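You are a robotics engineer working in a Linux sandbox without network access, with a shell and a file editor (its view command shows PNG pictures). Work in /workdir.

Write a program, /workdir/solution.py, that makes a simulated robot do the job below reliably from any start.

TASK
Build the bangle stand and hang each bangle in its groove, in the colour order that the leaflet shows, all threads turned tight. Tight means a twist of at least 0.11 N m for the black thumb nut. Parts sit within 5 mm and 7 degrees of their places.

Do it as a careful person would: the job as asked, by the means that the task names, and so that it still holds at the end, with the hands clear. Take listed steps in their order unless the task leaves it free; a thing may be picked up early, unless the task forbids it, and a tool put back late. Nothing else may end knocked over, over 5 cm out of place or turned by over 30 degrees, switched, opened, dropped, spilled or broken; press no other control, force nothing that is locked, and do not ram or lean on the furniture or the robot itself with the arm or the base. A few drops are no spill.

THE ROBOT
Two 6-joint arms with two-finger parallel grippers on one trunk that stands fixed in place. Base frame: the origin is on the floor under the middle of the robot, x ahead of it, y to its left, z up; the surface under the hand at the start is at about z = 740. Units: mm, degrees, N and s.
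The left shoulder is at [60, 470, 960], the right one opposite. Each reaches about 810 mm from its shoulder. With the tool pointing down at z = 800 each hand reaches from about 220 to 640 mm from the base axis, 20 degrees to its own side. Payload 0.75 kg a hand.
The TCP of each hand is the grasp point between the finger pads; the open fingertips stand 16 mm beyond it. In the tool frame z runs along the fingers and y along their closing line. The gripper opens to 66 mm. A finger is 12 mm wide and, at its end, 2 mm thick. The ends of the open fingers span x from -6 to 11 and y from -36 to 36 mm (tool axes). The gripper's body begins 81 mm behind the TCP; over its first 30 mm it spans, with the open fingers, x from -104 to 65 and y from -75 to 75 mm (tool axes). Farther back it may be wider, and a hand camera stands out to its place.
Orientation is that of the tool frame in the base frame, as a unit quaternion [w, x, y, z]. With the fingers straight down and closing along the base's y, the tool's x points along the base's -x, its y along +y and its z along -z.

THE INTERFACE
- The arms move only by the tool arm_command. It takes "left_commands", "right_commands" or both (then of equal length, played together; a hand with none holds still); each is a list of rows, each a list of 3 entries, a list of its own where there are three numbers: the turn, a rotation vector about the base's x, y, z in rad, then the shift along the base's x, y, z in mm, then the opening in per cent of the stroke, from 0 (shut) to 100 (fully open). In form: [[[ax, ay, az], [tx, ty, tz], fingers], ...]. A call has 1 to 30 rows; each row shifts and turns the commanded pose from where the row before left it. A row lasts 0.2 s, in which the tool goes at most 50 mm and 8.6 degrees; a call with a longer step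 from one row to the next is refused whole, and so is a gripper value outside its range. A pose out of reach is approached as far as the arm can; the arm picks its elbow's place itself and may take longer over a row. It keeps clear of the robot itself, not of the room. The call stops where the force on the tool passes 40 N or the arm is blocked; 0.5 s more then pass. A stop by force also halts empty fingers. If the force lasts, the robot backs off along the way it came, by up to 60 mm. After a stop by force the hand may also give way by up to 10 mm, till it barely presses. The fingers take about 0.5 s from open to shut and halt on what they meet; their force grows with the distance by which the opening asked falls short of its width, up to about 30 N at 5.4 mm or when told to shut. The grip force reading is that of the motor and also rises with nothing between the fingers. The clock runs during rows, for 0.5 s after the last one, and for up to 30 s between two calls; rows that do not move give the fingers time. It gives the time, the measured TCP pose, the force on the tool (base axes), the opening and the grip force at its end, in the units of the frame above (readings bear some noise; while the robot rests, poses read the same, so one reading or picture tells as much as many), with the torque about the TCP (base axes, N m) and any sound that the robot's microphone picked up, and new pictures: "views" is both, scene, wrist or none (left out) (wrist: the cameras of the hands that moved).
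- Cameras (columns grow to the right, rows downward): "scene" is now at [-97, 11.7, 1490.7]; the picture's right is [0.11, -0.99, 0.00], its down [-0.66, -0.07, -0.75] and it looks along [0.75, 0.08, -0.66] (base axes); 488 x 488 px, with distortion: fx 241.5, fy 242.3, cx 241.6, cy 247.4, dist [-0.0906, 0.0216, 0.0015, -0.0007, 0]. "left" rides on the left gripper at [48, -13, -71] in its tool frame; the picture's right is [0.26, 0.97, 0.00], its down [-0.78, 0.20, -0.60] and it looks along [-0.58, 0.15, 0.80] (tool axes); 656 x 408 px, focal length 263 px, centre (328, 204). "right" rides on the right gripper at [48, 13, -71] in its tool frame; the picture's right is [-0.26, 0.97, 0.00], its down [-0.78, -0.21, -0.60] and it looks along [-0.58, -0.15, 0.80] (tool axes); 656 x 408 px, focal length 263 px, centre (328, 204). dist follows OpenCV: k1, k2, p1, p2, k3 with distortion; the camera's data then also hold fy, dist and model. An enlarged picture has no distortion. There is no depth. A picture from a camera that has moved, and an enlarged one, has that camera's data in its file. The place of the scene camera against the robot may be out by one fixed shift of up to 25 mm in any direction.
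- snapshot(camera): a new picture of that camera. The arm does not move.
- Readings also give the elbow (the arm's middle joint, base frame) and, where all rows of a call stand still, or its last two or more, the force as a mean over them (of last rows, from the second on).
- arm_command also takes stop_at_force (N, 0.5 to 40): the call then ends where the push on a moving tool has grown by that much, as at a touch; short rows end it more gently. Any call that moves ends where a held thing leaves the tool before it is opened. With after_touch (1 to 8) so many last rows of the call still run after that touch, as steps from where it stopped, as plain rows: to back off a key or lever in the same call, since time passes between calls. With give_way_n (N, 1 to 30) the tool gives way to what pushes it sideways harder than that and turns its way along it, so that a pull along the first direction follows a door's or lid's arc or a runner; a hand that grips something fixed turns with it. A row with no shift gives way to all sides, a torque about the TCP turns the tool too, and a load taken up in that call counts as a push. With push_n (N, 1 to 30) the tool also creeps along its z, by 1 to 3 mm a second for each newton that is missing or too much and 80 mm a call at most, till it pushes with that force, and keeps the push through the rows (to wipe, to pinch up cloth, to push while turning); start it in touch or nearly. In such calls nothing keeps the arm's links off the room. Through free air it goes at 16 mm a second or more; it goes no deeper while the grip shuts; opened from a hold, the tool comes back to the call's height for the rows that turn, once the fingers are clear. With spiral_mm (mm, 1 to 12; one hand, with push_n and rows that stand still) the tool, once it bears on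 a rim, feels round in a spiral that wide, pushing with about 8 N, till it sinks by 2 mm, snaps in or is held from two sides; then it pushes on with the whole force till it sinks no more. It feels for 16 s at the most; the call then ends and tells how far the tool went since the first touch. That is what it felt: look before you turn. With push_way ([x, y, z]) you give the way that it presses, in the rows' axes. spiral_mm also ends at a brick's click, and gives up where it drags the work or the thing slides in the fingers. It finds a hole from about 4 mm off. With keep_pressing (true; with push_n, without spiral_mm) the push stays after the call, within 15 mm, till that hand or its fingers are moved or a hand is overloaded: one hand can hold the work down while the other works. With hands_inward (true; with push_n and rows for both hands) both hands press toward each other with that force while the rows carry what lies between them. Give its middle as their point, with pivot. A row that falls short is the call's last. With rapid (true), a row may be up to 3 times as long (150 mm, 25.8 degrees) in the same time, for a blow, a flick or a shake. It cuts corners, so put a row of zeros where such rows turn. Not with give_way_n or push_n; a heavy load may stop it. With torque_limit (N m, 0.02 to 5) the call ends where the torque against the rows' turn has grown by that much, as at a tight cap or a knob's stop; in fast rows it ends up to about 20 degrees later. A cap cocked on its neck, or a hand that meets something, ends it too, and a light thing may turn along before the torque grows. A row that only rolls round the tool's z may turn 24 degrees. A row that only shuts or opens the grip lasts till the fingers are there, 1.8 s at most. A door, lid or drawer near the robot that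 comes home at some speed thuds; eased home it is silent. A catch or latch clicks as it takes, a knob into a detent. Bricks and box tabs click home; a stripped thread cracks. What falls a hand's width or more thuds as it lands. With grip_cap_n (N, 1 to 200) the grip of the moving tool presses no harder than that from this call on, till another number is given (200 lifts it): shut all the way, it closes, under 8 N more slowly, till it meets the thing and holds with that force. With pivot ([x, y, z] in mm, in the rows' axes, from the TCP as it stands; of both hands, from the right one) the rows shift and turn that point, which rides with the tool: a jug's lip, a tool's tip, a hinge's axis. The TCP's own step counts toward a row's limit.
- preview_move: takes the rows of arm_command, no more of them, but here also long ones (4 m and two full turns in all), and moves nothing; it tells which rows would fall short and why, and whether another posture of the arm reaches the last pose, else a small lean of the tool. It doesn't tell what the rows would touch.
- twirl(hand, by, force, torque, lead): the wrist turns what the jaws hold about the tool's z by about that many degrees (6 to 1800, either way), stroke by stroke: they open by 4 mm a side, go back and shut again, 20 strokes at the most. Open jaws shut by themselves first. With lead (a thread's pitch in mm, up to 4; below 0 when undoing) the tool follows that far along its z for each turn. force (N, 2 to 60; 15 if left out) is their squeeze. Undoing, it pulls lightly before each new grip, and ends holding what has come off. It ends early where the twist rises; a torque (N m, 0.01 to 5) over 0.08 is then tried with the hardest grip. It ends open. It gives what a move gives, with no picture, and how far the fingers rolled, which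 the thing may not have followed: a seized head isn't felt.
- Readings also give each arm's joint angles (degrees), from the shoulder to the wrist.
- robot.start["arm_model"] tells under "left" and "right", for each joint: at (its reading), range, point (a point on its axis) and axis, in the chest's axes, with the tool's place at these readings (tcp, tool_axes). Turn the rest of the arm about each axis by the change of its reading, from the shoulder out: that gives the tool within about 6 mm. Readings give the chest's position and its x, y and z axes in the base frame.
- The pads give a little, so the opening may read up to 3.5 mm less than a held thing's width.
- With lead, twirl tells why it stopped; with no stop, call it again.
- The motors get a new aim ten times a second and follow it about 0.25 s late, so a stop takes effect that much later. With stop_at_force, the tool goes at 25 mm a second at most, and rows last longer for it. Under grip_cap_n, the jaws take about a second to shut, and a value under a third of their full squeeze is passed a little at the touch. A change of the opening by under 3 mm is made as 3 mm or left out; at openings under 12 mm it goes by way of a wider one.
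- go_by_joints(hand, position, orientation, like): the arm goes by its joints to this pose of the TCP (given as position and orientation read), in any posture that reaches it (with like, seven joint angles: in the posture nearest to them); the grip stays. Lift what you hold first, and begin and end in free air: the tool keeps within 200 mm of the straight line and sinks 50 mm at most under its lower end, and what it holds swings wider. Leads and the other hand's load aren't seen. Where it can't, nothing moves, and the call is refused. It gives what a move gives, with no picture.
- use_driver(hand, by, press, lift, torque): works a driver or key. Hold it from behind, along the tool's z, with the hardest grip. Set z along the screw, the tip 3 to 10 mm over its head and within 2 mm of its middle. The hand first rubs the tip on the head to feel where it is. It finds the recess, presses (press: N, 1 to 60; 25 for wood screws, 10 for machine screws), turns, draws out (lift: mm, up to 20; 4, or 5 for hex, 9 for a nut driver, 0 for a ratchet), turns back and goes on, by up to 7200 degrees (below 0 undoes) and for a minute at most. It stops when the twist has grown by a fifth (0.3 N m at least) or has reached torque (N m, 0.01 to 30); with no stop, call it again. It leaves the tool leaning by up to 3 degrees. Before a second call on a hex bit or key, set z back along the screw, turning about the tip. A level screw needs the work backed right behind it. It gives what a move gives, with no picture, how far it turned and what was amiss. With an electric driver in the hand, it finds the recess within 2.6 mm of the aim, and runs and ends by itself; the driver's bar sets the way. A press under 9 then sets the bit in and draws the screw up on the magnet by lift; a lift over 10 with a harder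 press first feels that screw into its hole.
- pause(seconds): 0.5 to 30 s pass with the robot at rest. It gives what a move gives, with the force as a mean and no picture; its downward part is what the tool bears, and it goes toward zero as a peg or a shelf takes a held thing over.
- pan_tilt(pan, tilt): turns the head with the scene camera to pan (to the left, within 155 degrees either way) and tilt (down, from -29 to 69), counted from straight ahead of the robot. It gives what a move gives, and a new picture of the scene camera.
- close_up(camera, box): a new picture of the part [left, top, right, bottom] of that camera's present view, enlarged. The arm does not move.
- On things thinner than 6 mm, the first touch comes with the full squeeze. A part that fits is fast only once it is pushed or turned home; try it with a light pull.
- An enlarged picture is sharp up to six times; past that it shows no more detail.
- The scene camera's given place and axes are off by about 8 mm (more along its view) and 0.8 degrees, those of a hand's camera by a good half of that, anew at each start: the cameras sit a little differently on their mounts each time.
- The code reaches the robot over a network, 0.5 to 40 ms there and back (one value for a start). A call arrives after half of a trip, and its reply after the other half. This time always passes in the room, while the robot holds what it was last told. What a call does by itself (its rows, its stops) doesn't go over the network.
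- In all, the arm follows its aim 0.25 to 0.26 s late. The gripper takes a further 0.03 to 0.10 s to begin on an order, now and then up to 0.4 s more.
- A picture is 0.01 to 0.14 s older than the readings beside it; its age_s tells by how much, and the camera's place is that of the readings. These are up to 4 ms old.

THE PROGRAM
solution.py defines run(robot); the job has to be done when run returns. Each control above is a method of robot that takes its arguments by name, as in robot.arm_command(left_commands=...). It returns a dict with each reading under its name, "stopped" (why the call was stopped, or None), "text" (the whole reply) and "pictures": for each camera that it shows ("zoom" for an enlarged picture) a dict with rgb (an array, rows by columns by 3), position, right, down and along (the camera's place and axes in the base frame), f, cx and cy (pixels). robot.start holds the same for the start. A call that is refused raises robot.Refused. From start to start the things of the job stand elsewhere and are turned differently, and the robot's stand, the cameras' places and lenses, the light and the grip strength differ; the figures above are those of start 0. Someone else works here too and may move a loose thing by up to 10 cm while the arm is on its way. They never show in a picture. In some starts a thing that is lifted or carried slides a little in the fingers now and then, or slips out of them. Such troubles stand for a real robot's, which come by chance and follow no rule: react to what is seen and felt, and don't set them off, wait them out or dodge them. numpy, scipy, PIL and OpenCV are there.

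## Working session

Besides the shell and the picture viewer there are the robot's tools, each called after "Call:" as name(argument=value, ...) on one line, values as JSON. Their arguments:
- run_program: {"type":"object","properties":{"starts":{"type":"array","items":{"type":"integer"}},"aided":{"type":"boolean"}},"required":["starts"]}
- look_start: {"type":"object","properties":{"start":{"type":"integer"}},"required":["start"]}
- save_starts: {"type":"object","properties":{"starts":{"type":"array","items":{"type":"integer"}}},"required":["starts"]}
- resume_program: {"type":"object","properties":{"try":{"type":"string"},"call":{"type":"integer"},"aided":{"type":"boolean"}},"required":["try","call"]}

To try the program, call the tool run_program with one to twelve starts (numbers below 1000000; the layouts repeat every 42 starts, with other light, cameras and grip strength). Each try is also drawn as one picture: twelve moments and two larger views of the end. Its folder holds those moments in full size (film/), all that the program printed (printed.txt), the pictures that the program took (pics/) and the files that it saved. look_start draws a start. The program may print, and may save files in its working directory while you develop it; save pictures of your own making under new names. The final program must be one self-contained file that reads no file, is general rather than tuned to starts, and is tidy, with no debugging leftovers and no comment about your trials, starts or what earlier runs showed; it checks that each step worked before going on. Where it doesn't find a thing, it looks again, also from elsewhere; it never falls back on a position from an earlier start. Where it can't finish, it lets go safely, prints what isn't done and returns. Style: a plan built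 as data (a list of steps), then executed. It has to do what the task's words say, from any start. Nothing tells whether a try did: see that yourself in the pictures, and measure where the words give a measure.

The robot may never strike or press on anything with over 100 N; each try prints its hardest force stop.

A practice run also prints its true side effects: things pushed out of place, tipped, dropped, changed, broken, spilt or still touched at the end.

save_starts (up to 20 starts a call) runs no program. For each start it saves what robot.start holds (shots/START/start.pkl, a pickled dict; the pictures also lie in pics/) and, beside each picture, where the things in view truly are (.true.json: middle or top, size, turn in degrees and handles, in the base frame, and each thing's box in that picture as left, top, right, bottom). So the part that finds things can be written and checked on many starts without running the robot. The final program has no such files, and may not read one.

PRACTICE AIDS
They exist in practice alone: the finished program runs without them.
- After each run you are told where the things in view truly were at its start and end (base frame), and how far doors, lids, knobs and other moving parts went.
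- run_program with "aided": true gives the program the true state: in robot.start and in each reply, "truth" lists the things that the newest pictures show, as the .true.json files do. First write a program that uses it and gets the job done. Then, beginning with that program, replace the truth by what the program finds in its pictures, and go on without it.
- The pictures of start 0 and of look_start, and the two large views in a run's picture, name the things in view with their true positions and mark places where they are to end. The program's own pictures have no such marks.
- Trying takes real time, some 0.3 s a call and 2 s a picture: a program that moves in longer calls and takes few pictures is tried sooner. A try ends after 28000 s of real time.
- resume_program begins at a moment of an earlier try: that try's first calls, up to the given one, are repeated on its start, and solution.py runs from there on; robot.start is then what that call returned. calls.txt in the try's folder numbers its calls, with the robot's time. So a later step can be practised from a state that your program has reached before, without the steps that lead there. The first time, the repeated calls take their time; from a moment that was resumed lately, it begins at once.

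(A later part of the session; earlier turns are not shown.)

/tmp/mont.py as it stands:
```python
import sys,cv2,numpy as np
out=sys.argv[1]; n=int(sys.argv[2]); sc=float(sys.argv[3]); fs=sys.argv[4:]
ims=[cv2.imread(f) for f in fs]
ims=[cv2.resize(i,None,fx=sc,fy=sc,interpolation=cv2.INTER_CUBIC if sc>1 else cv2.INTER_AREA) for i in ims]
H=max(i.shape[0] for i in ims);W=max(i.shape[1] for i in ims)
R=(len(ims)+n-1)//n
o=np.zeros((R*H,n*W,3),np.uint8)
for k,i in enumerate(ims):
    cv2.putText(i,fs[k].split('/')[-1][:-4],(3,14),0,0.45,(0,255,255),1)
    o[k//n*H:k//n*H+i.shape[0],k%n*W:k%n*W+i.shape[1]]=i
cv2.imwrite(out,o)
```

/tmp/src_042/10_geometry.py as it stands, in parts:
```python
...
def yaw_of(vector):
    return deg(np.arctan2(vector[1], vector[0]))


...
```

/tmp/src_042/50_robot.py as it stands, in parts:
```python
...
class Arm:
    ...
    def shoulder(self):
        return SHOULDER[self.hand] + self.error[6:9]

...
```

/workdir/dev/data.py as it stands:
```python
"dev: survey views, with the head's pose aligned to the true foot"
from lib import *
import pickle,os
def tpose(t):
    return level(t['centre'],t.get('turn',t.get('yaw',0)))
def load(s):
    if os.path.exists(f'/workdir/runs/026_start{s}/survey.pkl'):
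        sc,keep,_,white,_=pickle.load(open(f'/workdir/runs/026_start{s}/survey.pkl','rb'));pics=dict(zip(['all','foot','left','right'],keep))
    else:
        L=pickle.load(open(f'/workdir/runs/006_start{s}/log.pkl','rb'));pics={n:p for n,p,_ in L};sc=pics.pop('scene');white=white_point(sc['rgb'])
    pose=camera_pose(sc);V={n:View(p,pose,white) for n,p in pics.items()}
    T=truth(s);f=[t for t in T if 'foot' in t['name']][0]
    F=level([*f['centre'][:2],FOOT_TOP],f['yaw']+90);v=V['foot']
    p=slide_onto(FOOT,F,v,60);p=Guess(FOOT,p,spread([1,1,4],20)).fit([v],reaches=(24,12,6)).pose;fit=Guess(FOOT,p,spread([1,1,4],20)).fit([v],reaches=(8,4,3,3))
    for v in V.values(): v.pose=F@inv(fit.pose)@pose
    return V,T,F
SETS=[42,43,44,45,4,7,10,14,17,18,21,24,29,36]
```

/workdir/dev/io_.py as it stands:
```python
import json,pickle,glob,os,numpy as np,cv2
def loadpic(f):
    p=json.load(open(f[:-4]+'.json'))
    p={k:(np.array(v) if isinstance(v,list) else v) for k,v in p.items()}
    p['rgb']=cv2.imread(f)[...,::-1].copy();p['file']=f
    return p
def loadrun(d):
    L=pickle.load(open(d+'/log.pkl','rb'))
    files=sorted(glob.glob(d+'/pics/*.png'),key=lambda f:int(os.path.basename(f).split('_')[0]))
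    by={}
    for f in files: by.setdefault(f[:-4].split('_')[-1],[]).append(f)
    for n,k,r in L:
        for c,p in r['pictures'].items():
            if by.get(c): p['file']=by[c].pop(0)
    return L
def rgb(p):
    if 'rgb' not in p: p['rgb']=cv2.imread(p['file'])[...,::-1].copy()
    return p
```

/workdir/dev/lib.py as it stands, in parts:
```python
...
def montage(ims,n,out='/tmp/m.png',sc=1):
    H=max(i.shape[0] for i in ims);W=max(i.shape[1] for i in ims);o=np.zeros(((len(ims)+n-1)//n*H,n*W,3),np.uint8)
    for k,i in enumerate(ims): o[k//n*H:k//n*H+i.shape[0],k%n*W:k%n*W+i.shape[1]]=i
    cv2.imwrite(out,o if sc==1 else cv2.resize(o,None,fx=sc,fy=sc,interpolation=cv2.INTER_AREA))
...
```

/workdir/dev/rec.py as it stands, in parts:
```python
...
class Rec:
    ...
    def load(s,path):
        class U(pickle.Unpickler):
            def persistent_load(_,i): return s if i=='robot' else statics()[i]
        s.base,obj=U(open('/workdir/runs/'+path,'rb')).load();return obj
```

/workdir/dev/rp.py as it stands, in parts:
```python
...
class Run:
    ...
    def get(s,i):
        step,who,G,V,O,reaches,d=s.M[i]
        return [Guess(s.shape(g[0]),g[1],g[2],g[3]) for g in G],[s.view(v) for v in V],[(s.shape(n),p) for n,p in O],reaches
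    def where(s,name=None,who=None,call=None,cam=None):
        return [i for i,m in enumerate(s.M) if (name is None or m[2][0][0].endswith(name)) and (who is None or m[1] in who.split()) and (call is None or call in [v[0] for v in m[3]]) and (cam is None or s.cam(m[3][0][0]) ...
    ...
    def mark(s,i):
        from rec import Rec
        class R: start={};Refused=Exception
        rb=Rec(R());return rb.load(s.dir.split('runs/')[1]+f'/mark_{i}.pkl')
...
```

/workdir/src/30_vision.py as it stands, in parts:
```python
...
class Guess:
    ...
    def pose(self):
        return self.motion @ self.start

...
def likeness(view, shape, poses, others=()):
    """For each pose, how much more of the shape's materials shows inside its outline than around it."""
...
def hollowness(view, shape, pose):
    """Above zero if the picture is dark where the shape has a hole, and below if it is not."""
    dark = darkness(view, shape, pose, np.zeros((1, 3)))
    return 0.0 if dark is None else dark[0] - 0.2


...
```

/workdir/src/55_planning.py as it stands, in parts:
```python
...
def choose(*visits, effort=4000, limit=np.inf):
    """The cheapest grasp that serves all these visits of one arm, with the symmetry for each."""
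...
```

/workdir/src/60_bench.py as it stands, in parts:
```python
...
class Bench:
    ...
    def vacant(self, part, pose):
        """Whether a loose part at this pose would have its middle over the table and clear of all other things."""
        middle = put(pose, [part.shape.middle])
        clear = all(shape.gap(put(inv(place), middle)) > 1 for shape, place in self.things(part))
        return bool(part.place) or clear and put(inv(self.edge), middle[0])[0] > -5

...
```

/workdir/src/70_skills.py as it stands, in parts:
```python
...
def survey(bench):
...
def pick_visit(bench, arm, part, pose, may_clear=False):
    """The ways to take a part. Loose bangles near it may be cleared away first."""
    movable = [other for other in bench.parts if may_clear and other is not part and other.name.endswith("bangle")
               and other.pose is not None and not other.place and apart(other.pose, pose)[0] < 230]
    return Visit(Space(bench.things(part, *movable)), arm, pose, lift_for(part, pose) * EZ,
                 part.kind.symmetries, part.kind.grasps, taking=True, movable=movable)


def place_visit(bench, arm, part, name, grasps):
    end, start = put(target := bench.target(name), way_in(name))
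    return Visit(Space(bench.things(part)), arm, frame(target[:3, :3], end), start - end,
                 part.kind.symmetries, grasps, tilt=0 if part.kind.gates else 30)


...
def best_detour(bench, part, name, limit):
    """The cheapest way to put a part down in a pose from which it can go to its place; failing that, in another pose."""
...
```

```bash
cd /workdir; cat src/30_vision.py
```

```text
# ------------------------------------------------------------------ vision

EXACT = spread(1e-3, 1e-2)
WOOD_HUE, DARK_HUE = np.array([1.0, 0.0, -1.0]), np.full(3, -0.5)


def camera_pose(picture):
    u, _, vt = np.linalg.svd(np.array([picture["right"], picture["down"], picture["along"]]).T)
    return frame(u @ vt, picture["position"])


def white_point(rgb):
    pixels = rgb[::4, ::4].reshape(-1, 3).astype(float)
    light = pixels.mean(1)
    plain = (light > 90) & (pixels.max(1) < 250) & (np.ptp(pixels, axis=1) < 0.25 * light)
    return np.median(pixels[plain] / light[plain, None], axis=0) if plain.sum() > 100 else np.ones(3)


def sample(image, pixels):
    grid = pixels.reshape(pixels.shape[0], -1, 2).astype(np.float32)
    out = cv2.remap(image, grid[..., 0], grid[..., 1], cv2.INTER_LINEAR, borderMode=cv2.BORDER_REPLICATE)
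    return out.reshape(pixels.shape[:-1] + image.shape[2:])


def plane_points(pose, half, step):
    """A grid on the x-y plane of a frame, with its rows along y."""
    x, y = np.meshgrid(*(np.arange(-int(h / step), int(h / step) + 1) * step for h in np.broadcast_to(half, 2)))
    return put(pose, np.stack([x, y, 0 * x], -1))


class View:
    """A picture without distortion, white balanced. slack is the covariance of its camera's pose."""

    def __init__(self, picture, pose, white):
        self.pose, self.f, self.slack = pose, picture["f"], EXACT
        self.centre = np.array([picture["cx"], picture["cy"]]) - 0.5
        self.image = cv2.GaussianBlur((picture["rgb"] / white).astype(np.float32), (0, 0), 0.7)
        self.size = np.array(self.image.shape[1::-1])
        self.blind, self.cleaned = np.zeros(self.image.shape[:2], np.uint8), {0: self.image}

    @property
    def eye(self):
        return self.pose[:3, 3]

    def without_print(self, radius):
        """The picture with thin dark strokes wiped out."""
        if radius not in self.cleaned:
            self.cleaned[radius] = cv2.morphologyEx(self.image, cv2.MORPH_CLOSE, np.ones((2 * radius + 1,) * 2))
        return self.cleaned[radius]

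    def depth(self, points):
        return (np.asarray(points) - self.eye) @ self.pose[:3, 2]

    def project(self, points):
        local = put(inv(self.pose), points)
        return self.centre + self.f * local[..., :2] / np.maximum(local[..., 2:], 1e-3)

    def rays(self, pixels):
        flat = (np.asarray(pixels, float) - self.centre) / self.f
        return np.concatenate([flat, np.ones(flat.shape[:-1] + (1,))], -1) @ self.pose[:3, :3].T

    def onto(self, points, height):
        """Where the lines of sight through these points cross a level plane."""
        rays = points - self.eye
        return self.eye + rays * (height - self.eye[2]) / np.minimum(rays[..., 2:], -1)

    def shows(self, pixels, margin=3):
        inside = ((pixels >= margin) & (pixels <= self.size - 1 - margin)).all(-1)
        index = np.clip(np.round(pixels), 0, self.size - 1).astype(int)
        return inside & (self.blind[index[..., 1], index[..., 0]] == 0)

    def cover(self, shape, pose, grow):
        """Mark as blind what a shape hides."""
        ray = put(pose, shape.middle) - self.eye
        span = np.arcsin(min(1.0, shape.radius / norm(ray))) + np.arctan(norm(self.size) / 2 / self.f)
        if angle_between(ray, self.rays(self.size / 2)) > deg(span) + 5:
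            return
        columns, rows = np.meshgrid(np.arange(1.5, self.size[0], 4), np.arange(1.5, self.size[1], 4))
        ends = put(inv(pose), self.eye + 3000 * self.rays(np.stack([columns, rows], -1)))
        hidden = shape.hides(ends, put(inv(pose), self.eye), grow).astype(np.uint8)
        self.blind |= cv2.resize(hidden, tuple(self.size), interpolation=cv2.INTER_NEAREST)

    def plan(self, pose, half, step):
        """The picture as it falls on the x-y plane of a frame, and where it is valid."""
        pixels = self.project(plane_points(pose, half, step))
        return sample(self.image, pixels), self.shows(pixels)

    def overlaps(self, shape, pose, other, place):
        """Whether two shapes may overlap in this view."""
        rays = [put(pose, shape.middle) - self.eye, put(place, other.middle) - self.eye]
        spans = [np.arcsin(min(1.0, body.radius / norm(ray))) for body, ray in zip((shape, other), rays)]
        return angle_between(*rays) < deg(sum(spans))


def edge_peaks(view, skin, points, along, outward, kind, reach):
    """For each model edge point, the picture edge found along its normal within reach pixels."""
    pixel = view.project(points)
    tangent = unit(view.project(points + 0.1 * along) - pixel)
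    normal = tangent[:, ::-1] * [-1, 1]
    normal *= np.where(((view.project(points + 0.1 * outward) - pixel) * normal).sum(1) < 0, -1, 1)[:, None]
    step = 0.5 if reach <= 6 else 1.0
    offsets = np.arange(-reach - 4, reach + 4.01, step)
    grid = (pixel[:, None, None] + offsets[None, :, None, None] * normal[:, None, None]
            + np.array([-1.5, 0, 1.5])[None, None, :, None] * tangent[:, None, None])
    colour = sample(view.without_print(round(skin.stroke * view.f / view.depth(points[0]) / 2)), grid).mean(2)

    def beside(values, pixels):
        return np.roll(values, -int(pixels / step), axis=1)

    drop = beside(colour, -1) - beside(colour, 1)
    inner, outer, matter = beside(colour, -3), beside(colour, 3), (skin.rim or skin.material)(colour)
    own, other = beside(matter, -3), beside(matter, 3)
    if skin.hue is None:
        outline, differs = 0.5 * norm(drop, axis=-1), ~other | (norm(outer - inner, axis=-1) > 30)
    else:
        outline, differs = drop @ skin.hue, outer @ skin.hue < inner @ skin.hue - 0.4 * np.abs(inner @ skin.hue)
    kind = kind[:, None]
    strength = np.choose(kind, [outline, 0.5 * np.abs(drop.mean(-1)), 0.5 * drop.mean(-1)])
    creased = (own | other) & (np.abs(offsets) < 3) if skin.hue is None else own & other
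    fits = np.choose(kind, [own & differs, creased, own & (outer.mean(-1) < 0.75 * inner.mean(-1))])
    peak = (strength >= beside(strength, step)) & (strength > beside(strength, -step)) & (strength > 3)
    score = np.where(peak & fits & (np.abs(offsets) <= reach),
                     np.minimum(strength, 25) * np.exp(-0.5 * (offsets / reach) ** 2), 0)
    row, best = np.arange(len(points)), score.argmax(1)
    before, here, after = (strength[row, best + i] for i in (-1, 0, 1))
    fine = np.clip(0.5 * (before - after) / np.minimum(before - 2 * here + after, -1e-6), -1, 1)
    found = pixel + (offsets[best] + step * fine)[:, None] * normal
    return found, normal, (score[row, best] > 0) & view.shows(found)


def visible_edges(shape, skin, pose, view, others, margin):
    rows = shape.edges(skin, put(inv(pose), view.eye))
    points = put(pose, rows[:, :3])
    end_on = np.abs((unit(points - view.eye) @ pose[:3, :3] * rows[:, 3:6]).sum(1)) > 0.97
    keep = (view.depth(points) > 20) & view.shows(view.project(points), -margin) & ~end_on
    rows, points = rows[keep], points[keep]
    keep, sight = np.ones(len(rows), bool), unit(points - view.eye)
    for other, place in others:
        if view.overlaps(shape, pose, other, place):
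            back = inv(place)
            keep &= ~other.hides(put(back, points - 2 * sight), put(back, view.eye), 0.7)
            if other.skins and other.skins[0].material is skin.material:
                for solid in other.skins[0].solids:
                    before = solid.hides(put(back, points), put(back, points + 600 * sight))
                    rows[before & (rows[:, 9] == OUTLINE), 9] = CREASE
    return rows[keep]


class Guess:
    """A shape at a supposed pose. doubt is the covariance of its twist about a point.

    After a match, share tells how much of its visible outline was found, and count at how many edge points.
    """

    def __init__(self, shape, pose, doubt, about=None, nudge=IDENTITY):
        self.shape, self.start, self.doubt, self.motion = shape, pose, doubt, nudge
        self.about = pose[:3, 3] if about is None else about
        self.share, self.count, self.info = 0.0, 0, None

    @property
    def pose(self):
        return self.motion @ self.start

    def fit(self, views, others=(), reaches=(12, 6, 3, 2)):
        match([self], views, others, reaches)
        return self


def best_fit(guesses, enough):
    """The first guess that has this share of its outline, else the best of all; the first one wins a near tie."""
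    tried = []
    for guess in guesses:
        if guess.share >= enough:
            return guess
        tried.append(guess)
    return max(tried, key=lambda guess: guess.share ** 2 * guess.count * (1.1 if guess is tried[0] else 1))


def traces(guesses, view, drift, others, reach):
    """The picture edges near those of the guessed shapes; reach is in units of at least a pixel and half a mm."""
    for number, guess in enumerate(guesses):
        pose = drift @ guess.pose
        grain = np.clip(view.f / max(view.depth(put(pose, guess.shape.middle)), 50) / 2, 1, 3)
        pixels = max(3, round(reach * grain))
        around = [(shape, drift @ place)
                  for shape, place in list(others) + [(g.shape, g.pose) for g in guesses if g is not guess]]
        for skin in guess.shape.skins:
            rows = visible_edges(guess.shape, skin, pose, view, around, pixels - 6)
            if len(rows):
                turn, kind = pose[:3, :3].T, rows[:, 9].astype(int)
                found, normal, good = edge_peaks(view, skin, put(pose, rows[:, :3]), rows[:, 3:6] @ turn,
                                                 rows[:, 6:9] @ turn, kind, pixels)
                yield number, rows[good, :3], kind[good], found[good], normal[good] / grain, ((kind == OUTLINE).sum(), len(kind))


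def match(guesses, views, others=(), reaches=(12, 6, 3, 2)):
    """Move the guesses, and the views within their slack, till the shapes' edges lie on those in the pictures.

    others are (shape, pose) pairs that may be in the way. Returns, for each view, the motion that takes true
    places to where that view shows them.
    """
    drifts = [Guess(None, IDENTITY, view.slack, guesses[0].about) for view in views]
    unknowns = guesses + drifts
    prior = block_diag(*[np.linalg.inv(unknown.doubt) for unknown in unknowns])
    for reach in reaches:
        seen = [(index, view, trace) for index, (view, drift) in enumerate(zip(views, drifts), len(guesses))
                for trace in traces(guesses, view, drift.motion, others, reach)]
        for step in range(5):
            scale, tally = max(0.5, 0.5 * reach * 0.6 ** step), np.zeros((len(guesses), 4), int)
            centres = [put(unknown.motion, unknown.about) for unknown in unknowns]
            info = np.zeros_like(prior)
            push = -prior @ np.concatenate([twist(unknown.motion, unknown.about) for unknown in unknowns])
            for index, view, (number, points, kind, found, normal, totals) in seen:
                points = put(unknowns[index].motion @ guesses[number].pose, points)
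                local = put(inv(view.pose), points)
                miss = ((found - view.project(points)) * normal).sum(1)
                slope = np.c_[normal, -(normal * local[:, :2]).sum(1) / local[:, 2]] * view.f / local[:, 2:]
                slope = slope @ view.pose[:3, :3].T
                slope = np.hstack([np.c_[np.cross(points - centres[i], slope), slope] for i in (number, index)])
                weight = np.where(kind == LIP, 0.3, 1) / (1 + (miss / scale) ** 2) ** 2 / max(1, scale) ** 2
                used = np.r_[6 * number:6 * number + 6, 6 * index:6 * index + 6]
                info[np.ix_(used, used)] += slope.T @ (slope * weight[:, None])
                push[used] += slope.T @ (weight * miss)
                close = np.abs(miss) < 1.5
                tally[number] += close.sum(), (close & (kind == OUTLINE)).sum(), *totals
            changes = np.linalg.solve(info + prior, push).reshape(-1, 6)
            for unknown, centre, change in zip(unknowns, centres, changes):
                unknown.motion = frame(None, change[3:]) @ turn_about(centre, change[:3]) @ unknown.motion
    for number, (guess, (count, hits, outlines, edges)) in enumerate(zip(guesses, tally)):
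        guess.count, guess.share = count, max(hits / max(outlines, 12), count / max(edges, 12))
        guess.info = info[6 * number:6 * number + 6, 6 * number:6 * number + 6]
    return [drift.motion for drift in drifts]


def slide_onto(shape, pose, view, reach):
    """The pose swung about the camera so that the shape covers most of its material, within reach pixels."""
    shrink, skin = max(1.0, reach / 20), shape.skins[0]
    size = (view.size / shrink).astype(int)
    mask = mask_of(skin.solids, pose, lambda points: view.project(points) / shrink, size)
    template = 2.0 * mask - cv2.dilate(mask, np.ones((11, 11), np.uint8))
    score = np.where(skin.material(view.image), 1.0, np.where(view.image.mean(-1) > 60, -1.0, 0)) * (view.blind == 0)
    pad = int(reach / shrink)
    score = np.pad(cv2.resize(score, tuple(size), interpolation=cv2.INTER_AREA), pad)
    fits = cv2.matchTemplate(score.astype(np.float32), template.astype(np.float32), cv2.TM_CCORR)
    fits *= 1 - 0.03 * (np.mgrid[-1:1:fits.shape[0] * 1j, -1:1:fits.shape[1] * 1j] ** 2).sum(0)
    moved = (np.array(cv2.minMaxLoc(fits)[3]) - pad) * shrink
    middle = np.argwhere(mask).mean(0)[::-1] * shrink if mask.any() else view.centre
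    return turn_about(view.eye, np.cross(unit(view.rays(middle)), unit(view.rays(middle + moved)))) @ pose


def evidence(view, skin, others, distance):
    """A map of a skin's material: 1 where it shows, 0 where it does not, between where known things may hide it."""
    shown, hidden = skin.material(view.image) & (view.blind == 0), view.blind > 0
    grey, size = view.image.mean(-1), int(min(36 * view.f / distance, 250))
    if skin.material is is_black:     # it has to stand out from the shadows
        shown &= grey < 0.48 * cv2.blur(cv2.morphologyEx(grey, cv2.MORPH_CLOSE, np.ones((size, size))), (size, size))
    if skin.material is is_white:     # on a white table, only its lit half stands out
        shown &= grey > 1.08 * cv2.morphologyEx(grey, cv2.MORPH_OPEN, np.ones((size // 2, size // 2)))
    for shape, pose in others:
        if shape.skins and view.depth(put(pose, shape.corners)).min() > 20:
            hidden |= mask_of(shape.solids, pose, view.project, view.size) > 0
            for theirs in shape.skins:
                if theirs.material is skin.material:
                    shown &= cv2.dilate(mask_of(theirs.solids, pose, view.project, view.size), np.ones((5, 5))) == 0
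    return np.where(shown, 1.8 if skin.material is is_white else 1.0, 0.4 * hidden).astype(np.float32)


def templates(shape, pose, view, centre, step):
    """For each skin, its picture on the level plane through centre, less a band around the whole shape."""
    half = int(np.abs(view.onto(put(pose, shape.corners), centre[2]) - centre).max().clip(0, 300) / step) + 7
    masks = [mask_of(skin.solids, pose, lambda points: (view.onto(points, centre[2]) - centre)[:, :2] / step + half,
                     [2 * half + 1] * 2) for skin in shape.skins]
    whole = np.bitwise_or.reduce(masks)
    band = cv2.dilate(whole, cv2.getStructuringElement(cv2.MORPH_ELLIPSE, (9, 9))) - whole
    insides = [mask * (np.sum(masks, axis=0) == 1) for mask in masks]
    areas = np.array([max(inside.sum(), 1) for inside in insides], float)
    return [(np.sqrt(area) / np.sqrt(areas).sum() * (inside / area - band / max(band.sum(), 1))).astype(np.float32)
            for inside, area in zip(insides, areas)]


def likeness(view, shape, poses, others=()):
    """For each pose, how much more of the shape's materials shows inside its outline than around it."""
    maps, scores = [evidence(view, skin, others, view.depth(poses[0][:3, 3])) for skin in shape.skins], []
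    for pose in poses:
        centre = put(pose, shape.middle)
        patterns = templates(shape, pose, view, centre, 1.0)
        pixels = view.project(plane_points(level(centre), len(patterns[0]) // 2, 1.0))
        scores.append(sum((sample(image, pixels) * pattern).sum() for image, pattern in zip(maps, patterns)))
    return np.array(scores)


def darkness(view, shape, pose, shifts):
    """For each shift of a shape, how much darker the picture is in its hole than around it; None if it shows none."""
    marks = shape.skins[0].marks
    lips = put(pose, marks(put(inv(pose), view.eye))[:, :3]) if marks else []
    if not len(lips):
        return None
    rings = (shifts[:, None] + lips.mean(0) + size * (lips - lips.mean(0)) for size in (0.5, 1.8))
    inside, around = (sample(view.image, view.project(ring)).mean(-1) for ring in rings)
    return 1 - np.minimum(np.median(inside, axis=1) / np.maximum(np.percentile(around, 20, axis=1), 1), 1)


def hollowness(view, shape, pose):
    """Above zero if the picture is dark where the shape has a hole, and below if it is not."""
    dark = darkness(view, shape, pose, np.zeros((1, 3)))
    return 0.0 if dark is None else dark[0] - 0.2


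def onto_hole(view, shape, pose, reach):
    """The pose shifted on the level, within reach, so that the shape's hole lies on the darkest spot."""
    shifts = plane_points(IDENTITY, reach, 1.0).reshape(-1, 3)
    dark = darkness(view, shape, pose, shifts)
    return pose if dark is None else shift(*shifts[dark.argmax()]) @ pose


def search(view, shape, rests, centre, reach, others=(), count=3):
    """Where a shape may lie on the level through centre and within reach of it: (likeness, pose), best first.

    A rest is a way to lie, as a pose over the support and the turns about the vertical that are worth trying.
    """
    maps = [evidence(view, skin, others, norm(centre - view.eye)) for skin in shape.skins]
    step, peaks = float(np.clip(shape.radius / 20, 1, 2.5)), []
    for rest, yaws in rests:
        middle = put(rest, shape.middle)
        tiles = int(reach * np.ptp(put(rest, shape.corners)[:, 2]) / (9 * norm(centre - view.eye))) + 1
        half = reach / tiles
        border = int(1.5 * shape.radius / step) + 8
        for x, y in product(np.linspace(half - reach, reach - half, tiles), repeat=2):
            spot = centre + [x, y, middle[2]]
            points = plane_points(level(spot), half + border * step, step)
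            pixels, inner = view.project(points), np.s_[border:-border, border:-border]
            plans = [np.where(view.shows(pixels, 0), sample(image, pixels), np.float32(0.4)) for image in maps]
            if max(plan.max() for plan in plans) < 0.9:
                continue
            poses = [level(spot, yaw) @ shift(*-middle) @ rest for yaw in yaws]
            scores = np.array([sum(cv2.filter2D(plan, -1, pattern)[inner] for plan, pattern
                                   in zip(plans, templates(shape, pose, view, spot, step))) for pose in poses])
            best = scores.max(0)
            for row, column in np.argwhere((best > 0.2) & (best == cv2.dilate(best, np.ones((15, 15))))):
                pose = shift(*points[inner][row, column] - spot) @ poses[scores[:, row, column].argmax()]
                peaks.append((float(best[row, column]), pose))
    return sorted(peaks, key=first, reverse=True)[:count]


def find_rectangle(view, material, half, inner, outer, around, reach, step, yaws):
    """How well and where a level rectangle fits near a pose; its material reaches inner mm in from its sides."""
    size = int((norm(half) + outer) / step) + 1
    points = plane_points(around, np.add(reach, size * step), step)
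    pixels, best = view.project(points), (-np.inf, None)
    shown = (material(sample(view.image, pixels)) & view.shows(pixels)).astype(np.float32)
    for yaw in yaws:
        beyond = (np.abs(plane_points(turned(z=-yaw), size * step + 0.1, step)[..., :2]) - half).max(-1)
        inside = (beyond < 0) & (beyond >= -inner)
        band = (beyond < outer) & (beyond >= -inner - outer) & ~inside
        template = (inside / inside.sum() - band / band.sum()).astype(np.float32)
        _, score, _, (column, row) = cv2.minMaxLoc(cv2.matchTemplate(shown, template, cv2.TM_CCORR))
        best = max(best, (score, level(points[row + size, column + size], yaw_of(around[:3, 0]) + yaw)), key=first)
    return best


def find_line(view, around, half, yaws, response):
    """The frame, turned about a pose, along whose y axis a response of the picture is strongest, and that strength."""
    best = (-np.inf, None)
    for yaw in yaws:
        pose = around @ turned(z=yaw)
        colour, valid = view.plan(pose, half, 2.0)
        strength = np.median(response(colour.mean(-1)) * valid, axis=0)[5:-5]
        best = max(best, (strength.max(), pose @ shift(x=2.0 * strength.argmax() + 10 - half[0])), key=first)
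    return best
```

```bash
cd /workdir/dev; cat > t_a.py <<'EOF'
from rp import *
R=Run('043_start306');b=R.mark(16)
for a in b.arms: a.arms=b.arms;a.failures=[]
for p in b.parts:
    if p.name=='nut' or 'bangle' in p.name: print(p.name,p.place,None if p.pose is None else (p.pose[:3,3].round(1),p.pose[2,:3].round(2)))
print('foot',b.foot.pose[:3,3].round(),yaw_of(b.foot.pose[:3,0]))
print([ (pose[:3,3].round(),round(yaw_of(pose[:3,0]))) for s,pose in b.fixtures])
nut=[p for p in b.parts if p.name=='nut' and not p.place][0]
for arm in b.arms:
    print(arm.hand,arm.shoulder.round(),norm(nut.pose[:3,3]-arm.shoulder))
    v=pick_visit(b,arm,nut,nut.pose,True);c=choose(v);print(' pick',c.cost,c.blockers and [x.name for x in c.blockers],np.isfinite(v.cost).sum(),v.examined.sum())
    w=place_visit(b,arm,nut,'low nut',nut.kind.grasps);c=choose(w);print(' place',c.cost)
print(best_detour(b,nut,'low nut',np.inf)[0])
EOF
/tmp/py t_a.py; grep -n -A45 "^== 15 " ../runs/043_start306/log.txt | cut -c1-180 | head -14
```

```text
nut None (array([ 719.2, -214. ,  748.6]), array([-0.02, -0.01,  1.  ]))
nut middle nut (array([444.5,  76.4, 895.6]), array([0.01, 0.01, 1.  ]))
nut top nut (array([456.4, 156. , 945.7]), array([-0.05,  0.02,  1.  ]))
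orange bangle None (array([ 481.5, -113.5,  776.8]), array([ 0.  , -0.01,  1.  ]))
yellow bangle None (array([ 482.8, -281.7,  776.9]), array([-0.,  0.,  1.]))
blue bangle None (array([ 574. , -112.4,  776.9]), array([-0.  ,  0.02,  1.  ]))
purple bangle None (array([ 422. , -366. ,  769.8]), array([0., 0., 1.]))
white bangle None (array([ 482.7, -238.8,  776.8]), array([0., 0., 1.]))
black bangle None (array([ 574.3, -154.5,  776.9]), array([0.  , 0.01, 1.  ]))
red bangle None (array([ 542. , -366. ,  769.8]), array([0., 0., 1.]))
green bangle None (array([ 574.9, -238.3,  776.9]), array([0., 0., 1.]))
teal bangle None (array([ 482.2, -197.4,  776.9]), array([ 0., -0.,  1.]))
pink bangle None (array([ 481.8, -155.3,  776.8]), array([-0.,  0.,  1.]))
foot [443.  61. 764.] 81.39563424132751
[(array([556., 384., 748.]), 4), (array([556., 384., 748.]), 4), (array([ 564., -196.,  748.]), 0), (array([ 564., -196.,  748.]), 0), (array([ 564., -196.,  748.]), 0), (array([ 737., -123.,  740.]), -11)]
left [ 62. 488. 962.] 984.8672454799823
 pick inf None 0 0
 place 0.7213177860261079
right [  87. -464.  960.] 711.9908921386894
 pick inf None 0 1906
 place 0.14074146562341328
inf
259:== 15 put the middle nut in its place (call 578, sim 631, real 1549, cpu 109)
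260-   579 travel left [338.3, 336.2, 1036.3] tilt 44 q [7, -25, 128, 44, 61, -79] off [2.0, -1.4, 6.1]
261-   581 sight left True 1.0 185 chg [0.1, 0.0] res [[0.4, 0.1]]
262-   582 travel right [565.7, -195.5, 860.3] tilt 8 q [31, 40, 68, -9, 64, 34] off [0.2, -3.6, -1.1]
263-   583 sight_part [3.4, -1.9, 3.1] 0.8 0.76 51
264-   585 settle [-0.2, 0.1, 1.3] -> [0.4, 0.2, 0.8] 0.1 n 1 
265-   587 settle [0.5, 1.0, 1.1] -> [0.4, -0.3, 0.9] 0.5 n 1 
266-   588 grip 11.2
267-   590 travel right [544.7, -366.0, 838.6] tilt 0 q [13, 31, 89, -4, 58, 14] off [-0.2, -1.1, -2.9]
268-   595 travel right [672.7, -214.7, 799.6] tilt 35 q [29, 50, 68, -36, 32, 52] off [2.0, 5.4, 6.2]
269-   596   identify nut [703.2, -216.6, 747.4] 1.59
270-   596 sight_part [15.9, 2.6, -0.7] 2.4 0.5 38
271-   597 travel right [659.9, -150.8, 805.0] tilt 34 q [24, 53, 61, 23, 37, -48] off [-1.2, 1.2, 1.7]
272-   598   identify nut [676.9, -126.5, 752.3] 2.02
```

```bash
cd /workdir/runs/043_start306; ls o059*; python /tmp/mont.py /tmp/a.png 2 1 o0596_take.jpg o0598_take.jpg; grep -n -A32 "^== 13 " log.txt | cut -c1-180 | head -34
```

```text
o0596_take.jpg
o0598_take.jpg
205:== 13 put the top nut in its place (call 466, sim 445, real 1181, cpu 67)
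206-   467 travel left [338.3, 336.2, 1036.3] tilt 44 q [7, -25, 130, 45, 59, -81] off [-0.4, -1.8, 0.6]
207-   469 sight left True 1.0 176 chg [0.1, 0.0] res [[0.3, 0.1]]
208-   470 travel right [577.9, -279.2, 860.8] tilt 1 q [22, 39, 69, -5, 70, 24] off [-1.9, -0.6, 1.8]
209-   471 sight_part [2.9, -1.5, -1.0] 2.0 0.86 54
210-   474 settle [-0.6, -0.3, 1.6] -> [-0.2, -0.4, -1.1] 0.2 n 2 
211-   476 grip 11.2
212-   478 travel right [424.7, -366.0, 838.6] tilt 0 q [17, 13, 119, -4, 46, 18] off [0.0, 0.9, -2.2]
213-   480 settle [0.5, 0.6, -2.1] -> [-0.0, -0.3, 0.8] 0.4 n 1 
214-   484 travel right [621.8, -315.1, 792.6] tilt 55 q [0, 48, 85, 68, 54, -119] off [-1.6, 2.8, 2.4]
215-   485   identify nut [635.0, -271.9, 753.7] 1.12
216-   485 sight_part [5.1, -1.1, -2.1] 4.0 0.65 40
217-   489 settle [-2.2, 1.1, 0.8] -> [0.2, 0.5, 0.5] 0.3 n 3 
218-   491 settle [1.9, 0.9, -0.1] -> [1.0, 0.7, 0.4] 0.5 n 1 
219-   492 grip 19.9
220-   495 travel right [452.3, 148.7, 989.7] tilt 55 q [60, 42, 56, -7, 24, 5] off [0.0, -0.4, 4.3]
221-   499 measure [(0.56, 43), (0.89, 300)] chg [3.2, 3.0] at [2.7, -3.2, 35.1] [0.5, 2.0, 0.0] drift [1.2, 0.4, 0.6] par [1.6, 0.1]
222-   503 settle [1.8, -2.0, -4.4] -> [0.0, 0.1, -0.5] 0.7 n 3 
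223-   506 measure [(0.71, 65), (0.83, 306)] chg [1.2, 1.5] at [-0.0, 1.2, 13.8] [0.9, 0.9, 0.0] drift [1.1, 0.7, 0.7] par [0.1, 0.2]
224-   512 settle [-1.3, 0.0, 1.3] -> [-1.1, 0.5, 0.5] 1.0 n 6 NO
225-   516 settle [-1.1, 0.5, 7.0] -> [-0.3, -0.4, -1.9] 0.9 n 4 NO
226-   521 measure [(0.72, 65), (0.82, 285)] chg [0.2, 0.7] at [0.2, -0.1, 4.1] [0.4, 1.2, 0.0] drift [1.0, 0.6, 0.6] par [0.9, 1.3]
227-   526 measure [(0.7, 181), (0.85, 384)] chg [2.2, 0.7] at [0.2, -0.1, 4.1] [0.5, -0.5, -0.0] drift [1.5, 0.7, 0.4] par [0.8, 0.5]
228-== 14 turn the top nut tight (call 526, sim 537, real 1384, cpu 106)
229-   526 turning left 0 [109.9, -190.1]
230-   527 travel right [294.9, -160.1, 1036.3] tilt 44 q [57, -23, 128, -6, 28, 4] off [1.5, -0.3, -0.9]
231-   529 sight right True 1.0 147 chg [0.2, 0.0] res [[0.6, 0.0]]
232-   530 travel left [455.0, 158.1, 989.4] tilt 0 q [40, 32, 58, 0, 93, 147] off [-1.2, 2.5, -0.3]
233-   534 measure [(0.77, 154), (0.86, 442)] chg [1.1, 1.3] at [0.2, -0.3, 4.1] [0.2, 0.9, 0.0] drift [1.8, 0.2, 0.8] par [1.1, 0.2]
234-   538 settle [-0.8, -2.5, 2.1] -> [-1.0, 0.3, -1.2] 0.6 n 3 NO
235-   539 stroke w 20.3 Mz -0.01 off [-0.3, -1.9, -0.1]
236-   540 stroke 17 1.0 False []
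237-   541 settle [0.9, 0.1, 1.3] -> [0.2, -0.5, 1.3] 0.3 n 1 
```

View /tmp/a.png

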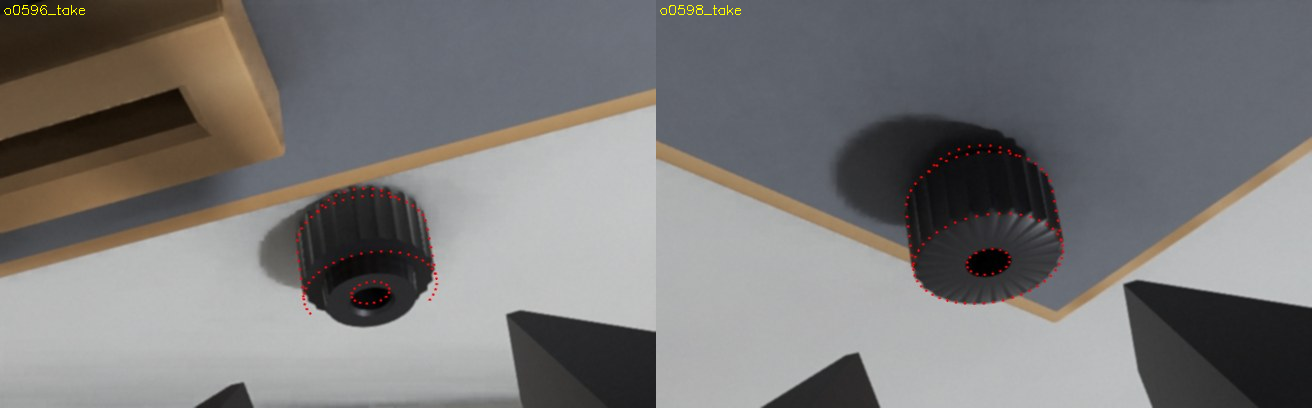

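```bash
cd /workdir/dev; cat t_nutid.py | head -40; cat > t_a.py <<'EOF'
from rp import *
R=Run('043_start306');b=R.mark(14)
for a in b.arms: a.arms=b.arms;a.failures=[]
nut=[p for p in b.parts if p.name=='nut' and not p.place and p.pose[0,3]>700][0]
idx=R.where(call=596);G,V,O,re=R.get(idx[0]);v=V[0]
print(len(idx),v.eye.round(),nut.pose[:3,3].round(1))
rows=[]
for i in idx:
    g=R.M[i][2][0];pose=g[4]
    h=hollowness(v,nut.shape,pose);l=likeness(v,nut.shape,[pose],O)[0]
    rows.append((round(l+g[5]+0.8*h*g[5],2),round(l,2),round(g[5],2),g[6],round(h,2),pose[:3,3].round(1).tolist(),round(pose[2,2],2),b.vacant(nut,pose)))
for r in sorted(rows,reverse=True)[:8]: print(r)
print()
for r in [r for r in sorted(rows,reverse=True) if r[6]<-0.8][:8]: print(r)
EOF
/tmp/py t_a.py
```

```text
"all nut identifications of some runs, redone"
from rp import *
import re,time
ims=[]
for run in sys.argv[2:]:
    R=Run(run);marks={}
    step=2
    for line in open(R.dir+'/log.txt'):
        m=re.match(r'== (\d+)',line)
        if m: step=int(m.group(1))
        m=re.match(r'\s+(\d+)\s+identify nut \[(.*)\] ([\d.]+)',line)
        if not m or step not in(2,13,15,17): continue
        c=int(m.group(1));spot=np.array(eval('['+m.group(2)+']'));old=float(m.group(3))
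        try: b=R.mark(max(2,step-1))
        except Exception: continue
        for p in b.parts: p.kind=KINDS[p.name];p.shape=p.kind.shape
        b.arms=[];p=min((p for p in b.parts if p.name=='nut' and not p.place),key=lambda p:60 if p.pose is None else norm(p.pose[:3,3]-spot))
        try: v=next(R.view(v) for m in R.M for v in m[3] if v[0]==c)
        except StopIteration: continue
        if old<.8 or (run[-3:]=="279" and c>650): continue
        s,pose=b.identify(p,v,spot,20)
        if pose is None: print(run,c,old,None);continue
        if pose[2,2]>.98 and s>1.3 and c>30: continue
        u=v.project(pose[:3,3]);h=int(24*v.f/v.depth(pose[:3,3]));sc=150/(2*h)
        im=draw(v,[(p.shape,pose)],sc=max(1,sc));k=max(1,sc);im=cv2.getRectSubPix(im,(int(2*h*k),int(2*h*k)),tuple(((u+.5)*k).tolist()));im=cv2.resize(np.clip(im*1.5,0,255).astype(np.uint8),(150,150),interpolation=cv2.INTER_AREA)
        cv2.putText(im,f'{run[-3:]} {c} {old:.1f}>{s:.2f}',(1,11),0,.4,(0,255,255),1);cv2.putText(im,f'{pose[2,2]:.2f}',(1,146),0,.4,(0,255,255),1);ims.append(im)
montage(ims,12,sys.argv[1])
204 [ 599. -200.  834.] [ 703.2 -216.6  749.4]
(np.float64(2.02), np.float32(0.89), np.float64(0.75), np.int64(84), np.float32(0.63), [720.3, -214.2, 745.6], np.float64(-1.0), False)
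(np.float64(2.0), np.float32(0.89), np.float64(0.74), np.int64(81), np.float32(0.63), [720.5, -214.2, 745.6], np.float64(-1.0), False)
(np.float64(2.0), np.float32(0.89), np.float64(0.74), np.int64(81), np.float32(0.63), [720.5, -214.2, 745.5], np.float64(-1.0), False)
(np.float64(2.0), np.float32(0.89), np.float64(0.74), np.int64(75), np.float32(0.63), [720.9, -214.3, 745.2], np.float64(-1.0), False)
(np.float64(2.0), np.float32(0.88), np.float64(0.74), np.int64(81), np.float32(0.63), [720.4, -214.2, 745.6], np.float64(-1.0), False)
(np.float64(1.99), np.float32(0.89), np.float64(0.73), np.int64(82), np.float32(0.63), [720.4, -214.2, 745.5], np.float64(-1.0), False)
(np.float64(1.99), np.float32(0.89), np.float64(0.73), np.int64(82), np.float32(0.63), [720.3, -214.2, 745.5], np.float64(-1.0), False)
(np.float64(1.61), np.float32(0.85), np.float64(0.9), np.int64(51), np.float32(-0.2), [719.2, -214.0, 747.1], np.float64(1.0), np.True_)

(np.float64(2.02), np.float32(0.89), np.float64(0.75), np.int64(84), np.float32(0.63), [720.3, -214.2, 745.6], np.float64(-1.0), False)
(np.float64(2.0), np.float32(0.89), np.float64(0.74), np.int64(81), np.float32(0.63), [720.5, -214.2, 745.6], np.float64(-1.0), False)
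(np.float64(2.0), np.float32(0.89), np.float64(0.74), np.int64(81), np.float32(0.63), [720.5, -214.2, 745.5], np.float64(-1.0), False)
(np.float64(2.0), np.float32(0.89), np.float64(0.74), np.int64(75), np.float32(0.63), [720.9, -214.3, 745.2], np.float64(-1.0), False)
(np.float64(2.0), np.float32(0.88), np.float64(0.74), np.int64(81), np.float32(0.63), [720.4, -214.2, 745.6], np.float64(-1.0), False)
(np.float64(1.99), np.float32(0.89), np.float64(0.73), np.int64(82), np.float32(0.63), [720.4, -214.2, 745.5], np.float64(-1.0), False)
(np.float64(1.99), np.float32(0.89), np.float64(0.73), np.int64(82), np.float32(0.63), [720.3, -214.2, 745.5], np.float64(-1.0), False)
(np.float64(1.55), np.float32(0.8), np.float64(0.53), np.int64(50), np.float32(0.54), [719.8, -214.8, 747.4], np.float64(-0.91), np.True_)
```

```bash
cd /workdir/dev; ls ../shots | tr '\n' ' '; echo; ls ../shots/12 ../shots/12/pics; python - <<'EOF'
import json,glob
for f in sorted(glob.glob('/workdir/shots/12/pics/*scene*.true.json')):
    d=json.load(open(f));t=d.get('things',d) if isinstance(d,dict) else d
    print([x['name'] for x in t])
EOF
cat t_survey.py; grep -l . ../runs/04[0-3]*/survey.jpg | wc -l
```

```text
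0 1 10 11 12 13 14 15 16 17 18 19 2 20 21 22 23 24 25 26 27 28 29 3 30 31 32 33 34 35 36 37 38 39 4 40 41 42 43 44 45 5 6 7 8 9 
../shots/12:
pics
start.pkl

../shots/12/pics:
000_left.json
000_left.png
000_left.true.json
000_right.json
000_right.png
000_right.true.json
000_scene.json
000_scene.png
000_scene.true.json
['bangle stand foot', 'price sign', 'short post', 'long velvet roll', 'red bangle', 'orange bangle', 'yellow bangle', 'green bangle', 'middling post', 'long velvet roll', 'teal bangle', 'blue bangle', 'purple bangle', 'pink bangle', 'tall post', 'short velvet roll']
from data import *
import time,sys
ims=[];ims2=[];ims3=[]
def darker(colour):
    light=colour.min(-1)
    return light<0.6*np.percentile(light,80)
def step_up(g): return np.log((np.roll(g,-2,1)+10)/(np.roll(g,2,1)+10))*(np.roll(g,-3,1)>0.6*np.percentile(g,80))
def ridge(g): return 1-g/np.maximum(np.minimum(np.roll(g,2,1),np.roll(g,-2,1)),30)
for s in SETS:
    V,T,F=load(s);v=V['all'];out=[];items=[];tr=[]
    t0=time.time()
    for side,name,off in((1,'tall post',-102),(-1,'red bangle',-11)):
        w=V['left' if side>0 else 'right']
        sc,P=find_rectangle(v,darker,TRAY_HALF,200,25,shift(470,side*300,TRAY_FLOOR),(150,110),4.0,range(-24,25,6))
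        sc,P=find_rectangle(w,is_wood,TRAY_HALF,6,6,level(P[:3,3]),60,2.0,range(-24,25,2))
        sc2,P2=find_rectangle(w,is_wood,TRAY_HALF,5,5,P,6,1.5,np.arange(-1.5,2,.5))
        t=[t for t in T if t['name']==name][0];R=level(t['centre'],t['yaw']+90)@shift(off)
        out+=[(inv(R)@P2)[:2,3].round(),round(yaw_of((inv(R)@P2)[:3,0]),1),round(sc2,2),'|']
        items.append((TRAY,P2));tr.append(P2)
    l,L=find_line(v,shift(P2[0,3]+240,P2[1,3]+40,TABLE),(110,150),np.arange(-12,26,1),ridge)
    c,ok=v.plan(L@turned(y=-75)@shift(x=140),(110,400),4.0)
    busy=(np.clip(np.abs(np.diff(c.mean(-1),axis=1)),0,8)*ok[:,1:]).mean(1)
    L=L@shift(y=4*np.convolve(busy,np.ones(100),'same').argmax()-400)
    print(s,*out,round(time.time()-t0,2))
    ims.append(draw(v,items+[(LEAFLET,L)])[40:400])
    pickle.dump((tr,L),open(f'/tmp/tr{s}.pkl','wb'))
montage(ims[:12],4,sc=.75)
28
```

```bash
cd /workdir/dev; ls ../runs/0{3[7-9],4[0-3]}*/survey.jpg | wc -l; cat > t_a.py <<'EOF'
from rp import *
import glob,os
seen={};ims=[]
for f in sorted(glob.glob('/workdir/runs/0[34]*/survey.jpg'),reverse=True):
    run=f.split('/')[-2];lay=int(run.split('start')[1])%42
    if lay in seen or int(run[:3])<36: continue
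    try:
        R=Run.__new__(Run);R.dir='/workdir/runs/'+run;b=R.mark(2)
    except Exception as e: print(run,e);continue
    seen[lay]=run
    L=b.fixtures[-1][1];T=b.fixtures[2][1]
    im=cv2.imread(f)[0:620,560:1220];im=cv2.resize(im,None,fx=.36,fy=.36,interpolation=cv2.INTER_AREA)
    cv2.putText(im,f'{run[4:]} {(L-T)[0,3]:.0f} {(L-T)[1,3]:.0f} y{yaw_of(L[:3,0]):.0f}',(2,215),0,.42,(0,0,0),1);ims.append(im)
    print(lay,run,L[:2,3].round(),(L-T)[:2,3].round(),round(yaw_of(L[:3,0])),round(b.edge[0,3]))
montage(ims,7,'/tmp/a.png')
EOF
/tmp/py t_a.py
```

```text
36
35 043_start329 [ 765. -172.] [199.  28.] 6 359
30 043_start324 [ 697. -261.] [279.  32.] 6 237
28 043_start322 [ 635. -229.] [251.  60.] 2 221
26 043_start320 [ 687. -288.] [217. -14.] 5 259
25 043_start319 [ 702. -240.] [238.  56.] 15 252
22 043_start316 [ 738. -287.] [198. -23.] 4 330
20 043_start314 [ 754. -296.] [260.  48.] -12 289
19 043_start313 [ 621. -212.] [168. -32.] 0 244
16 043_start310 [ 651. -204.] [243.  32.] -5 238
12 043_start306 [ 737. -123.] [173.  73.] -11 352
6 043_start300 [ 845. -271.] [251.  39.] 19 387
3 043_start297 [ 668. -215.] [196.  15.] 1 267
27 042_start279 [ 784. -278.] [257.  46.] 7 321
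15 042_start267 [ 796. -273.] [222.  67.] -9 341
11 042_start263 [ 818. -249.] [237.  23.] 12 356
10 042_start262 [ 761. -363.] [255.  13.] 3 297
5 042_start257 [ 710. -242.] [233.   9.] 17 266
1 042_start253 [ 618. -292.] [179.  -4.] 4 232
41 041_start251 [ 681. -223.] [255. -10.] 15 232
24 041_start234 [ 741. -318.] [251.  27.] -3 294
23 041_start233 [ 653. -268.] [207.  65.] -2 238
21 041_start231 [ 714. -184.] [234.  36.] -3 277
18 041_start228 [ 646. -385.] [226. -14.] 16 249
13 041_start223 [ 662. -231.] [214.  54.] -12 231
8 041_start218 [ 723. -170.] [239.  44.] 11 258
39 037_start207 [ 692. -233.] [284.  24.] -10 241
38 037_start206 [ 724. -256.] [250.  50.] 11 290
37 037_start205 [ 714. -167.] [238.  64.] 0 258
36 037_start204 [ 769. -386.] [247.  -4.] 17 327
34 037_start202 [ 694. -223.] [208.  53.] -2 280
33 037_start201 [ 737. -288.] [253.   4.] -1 291
32 037_start200 [ 612. -276.] [192. -12.] 0 250
```

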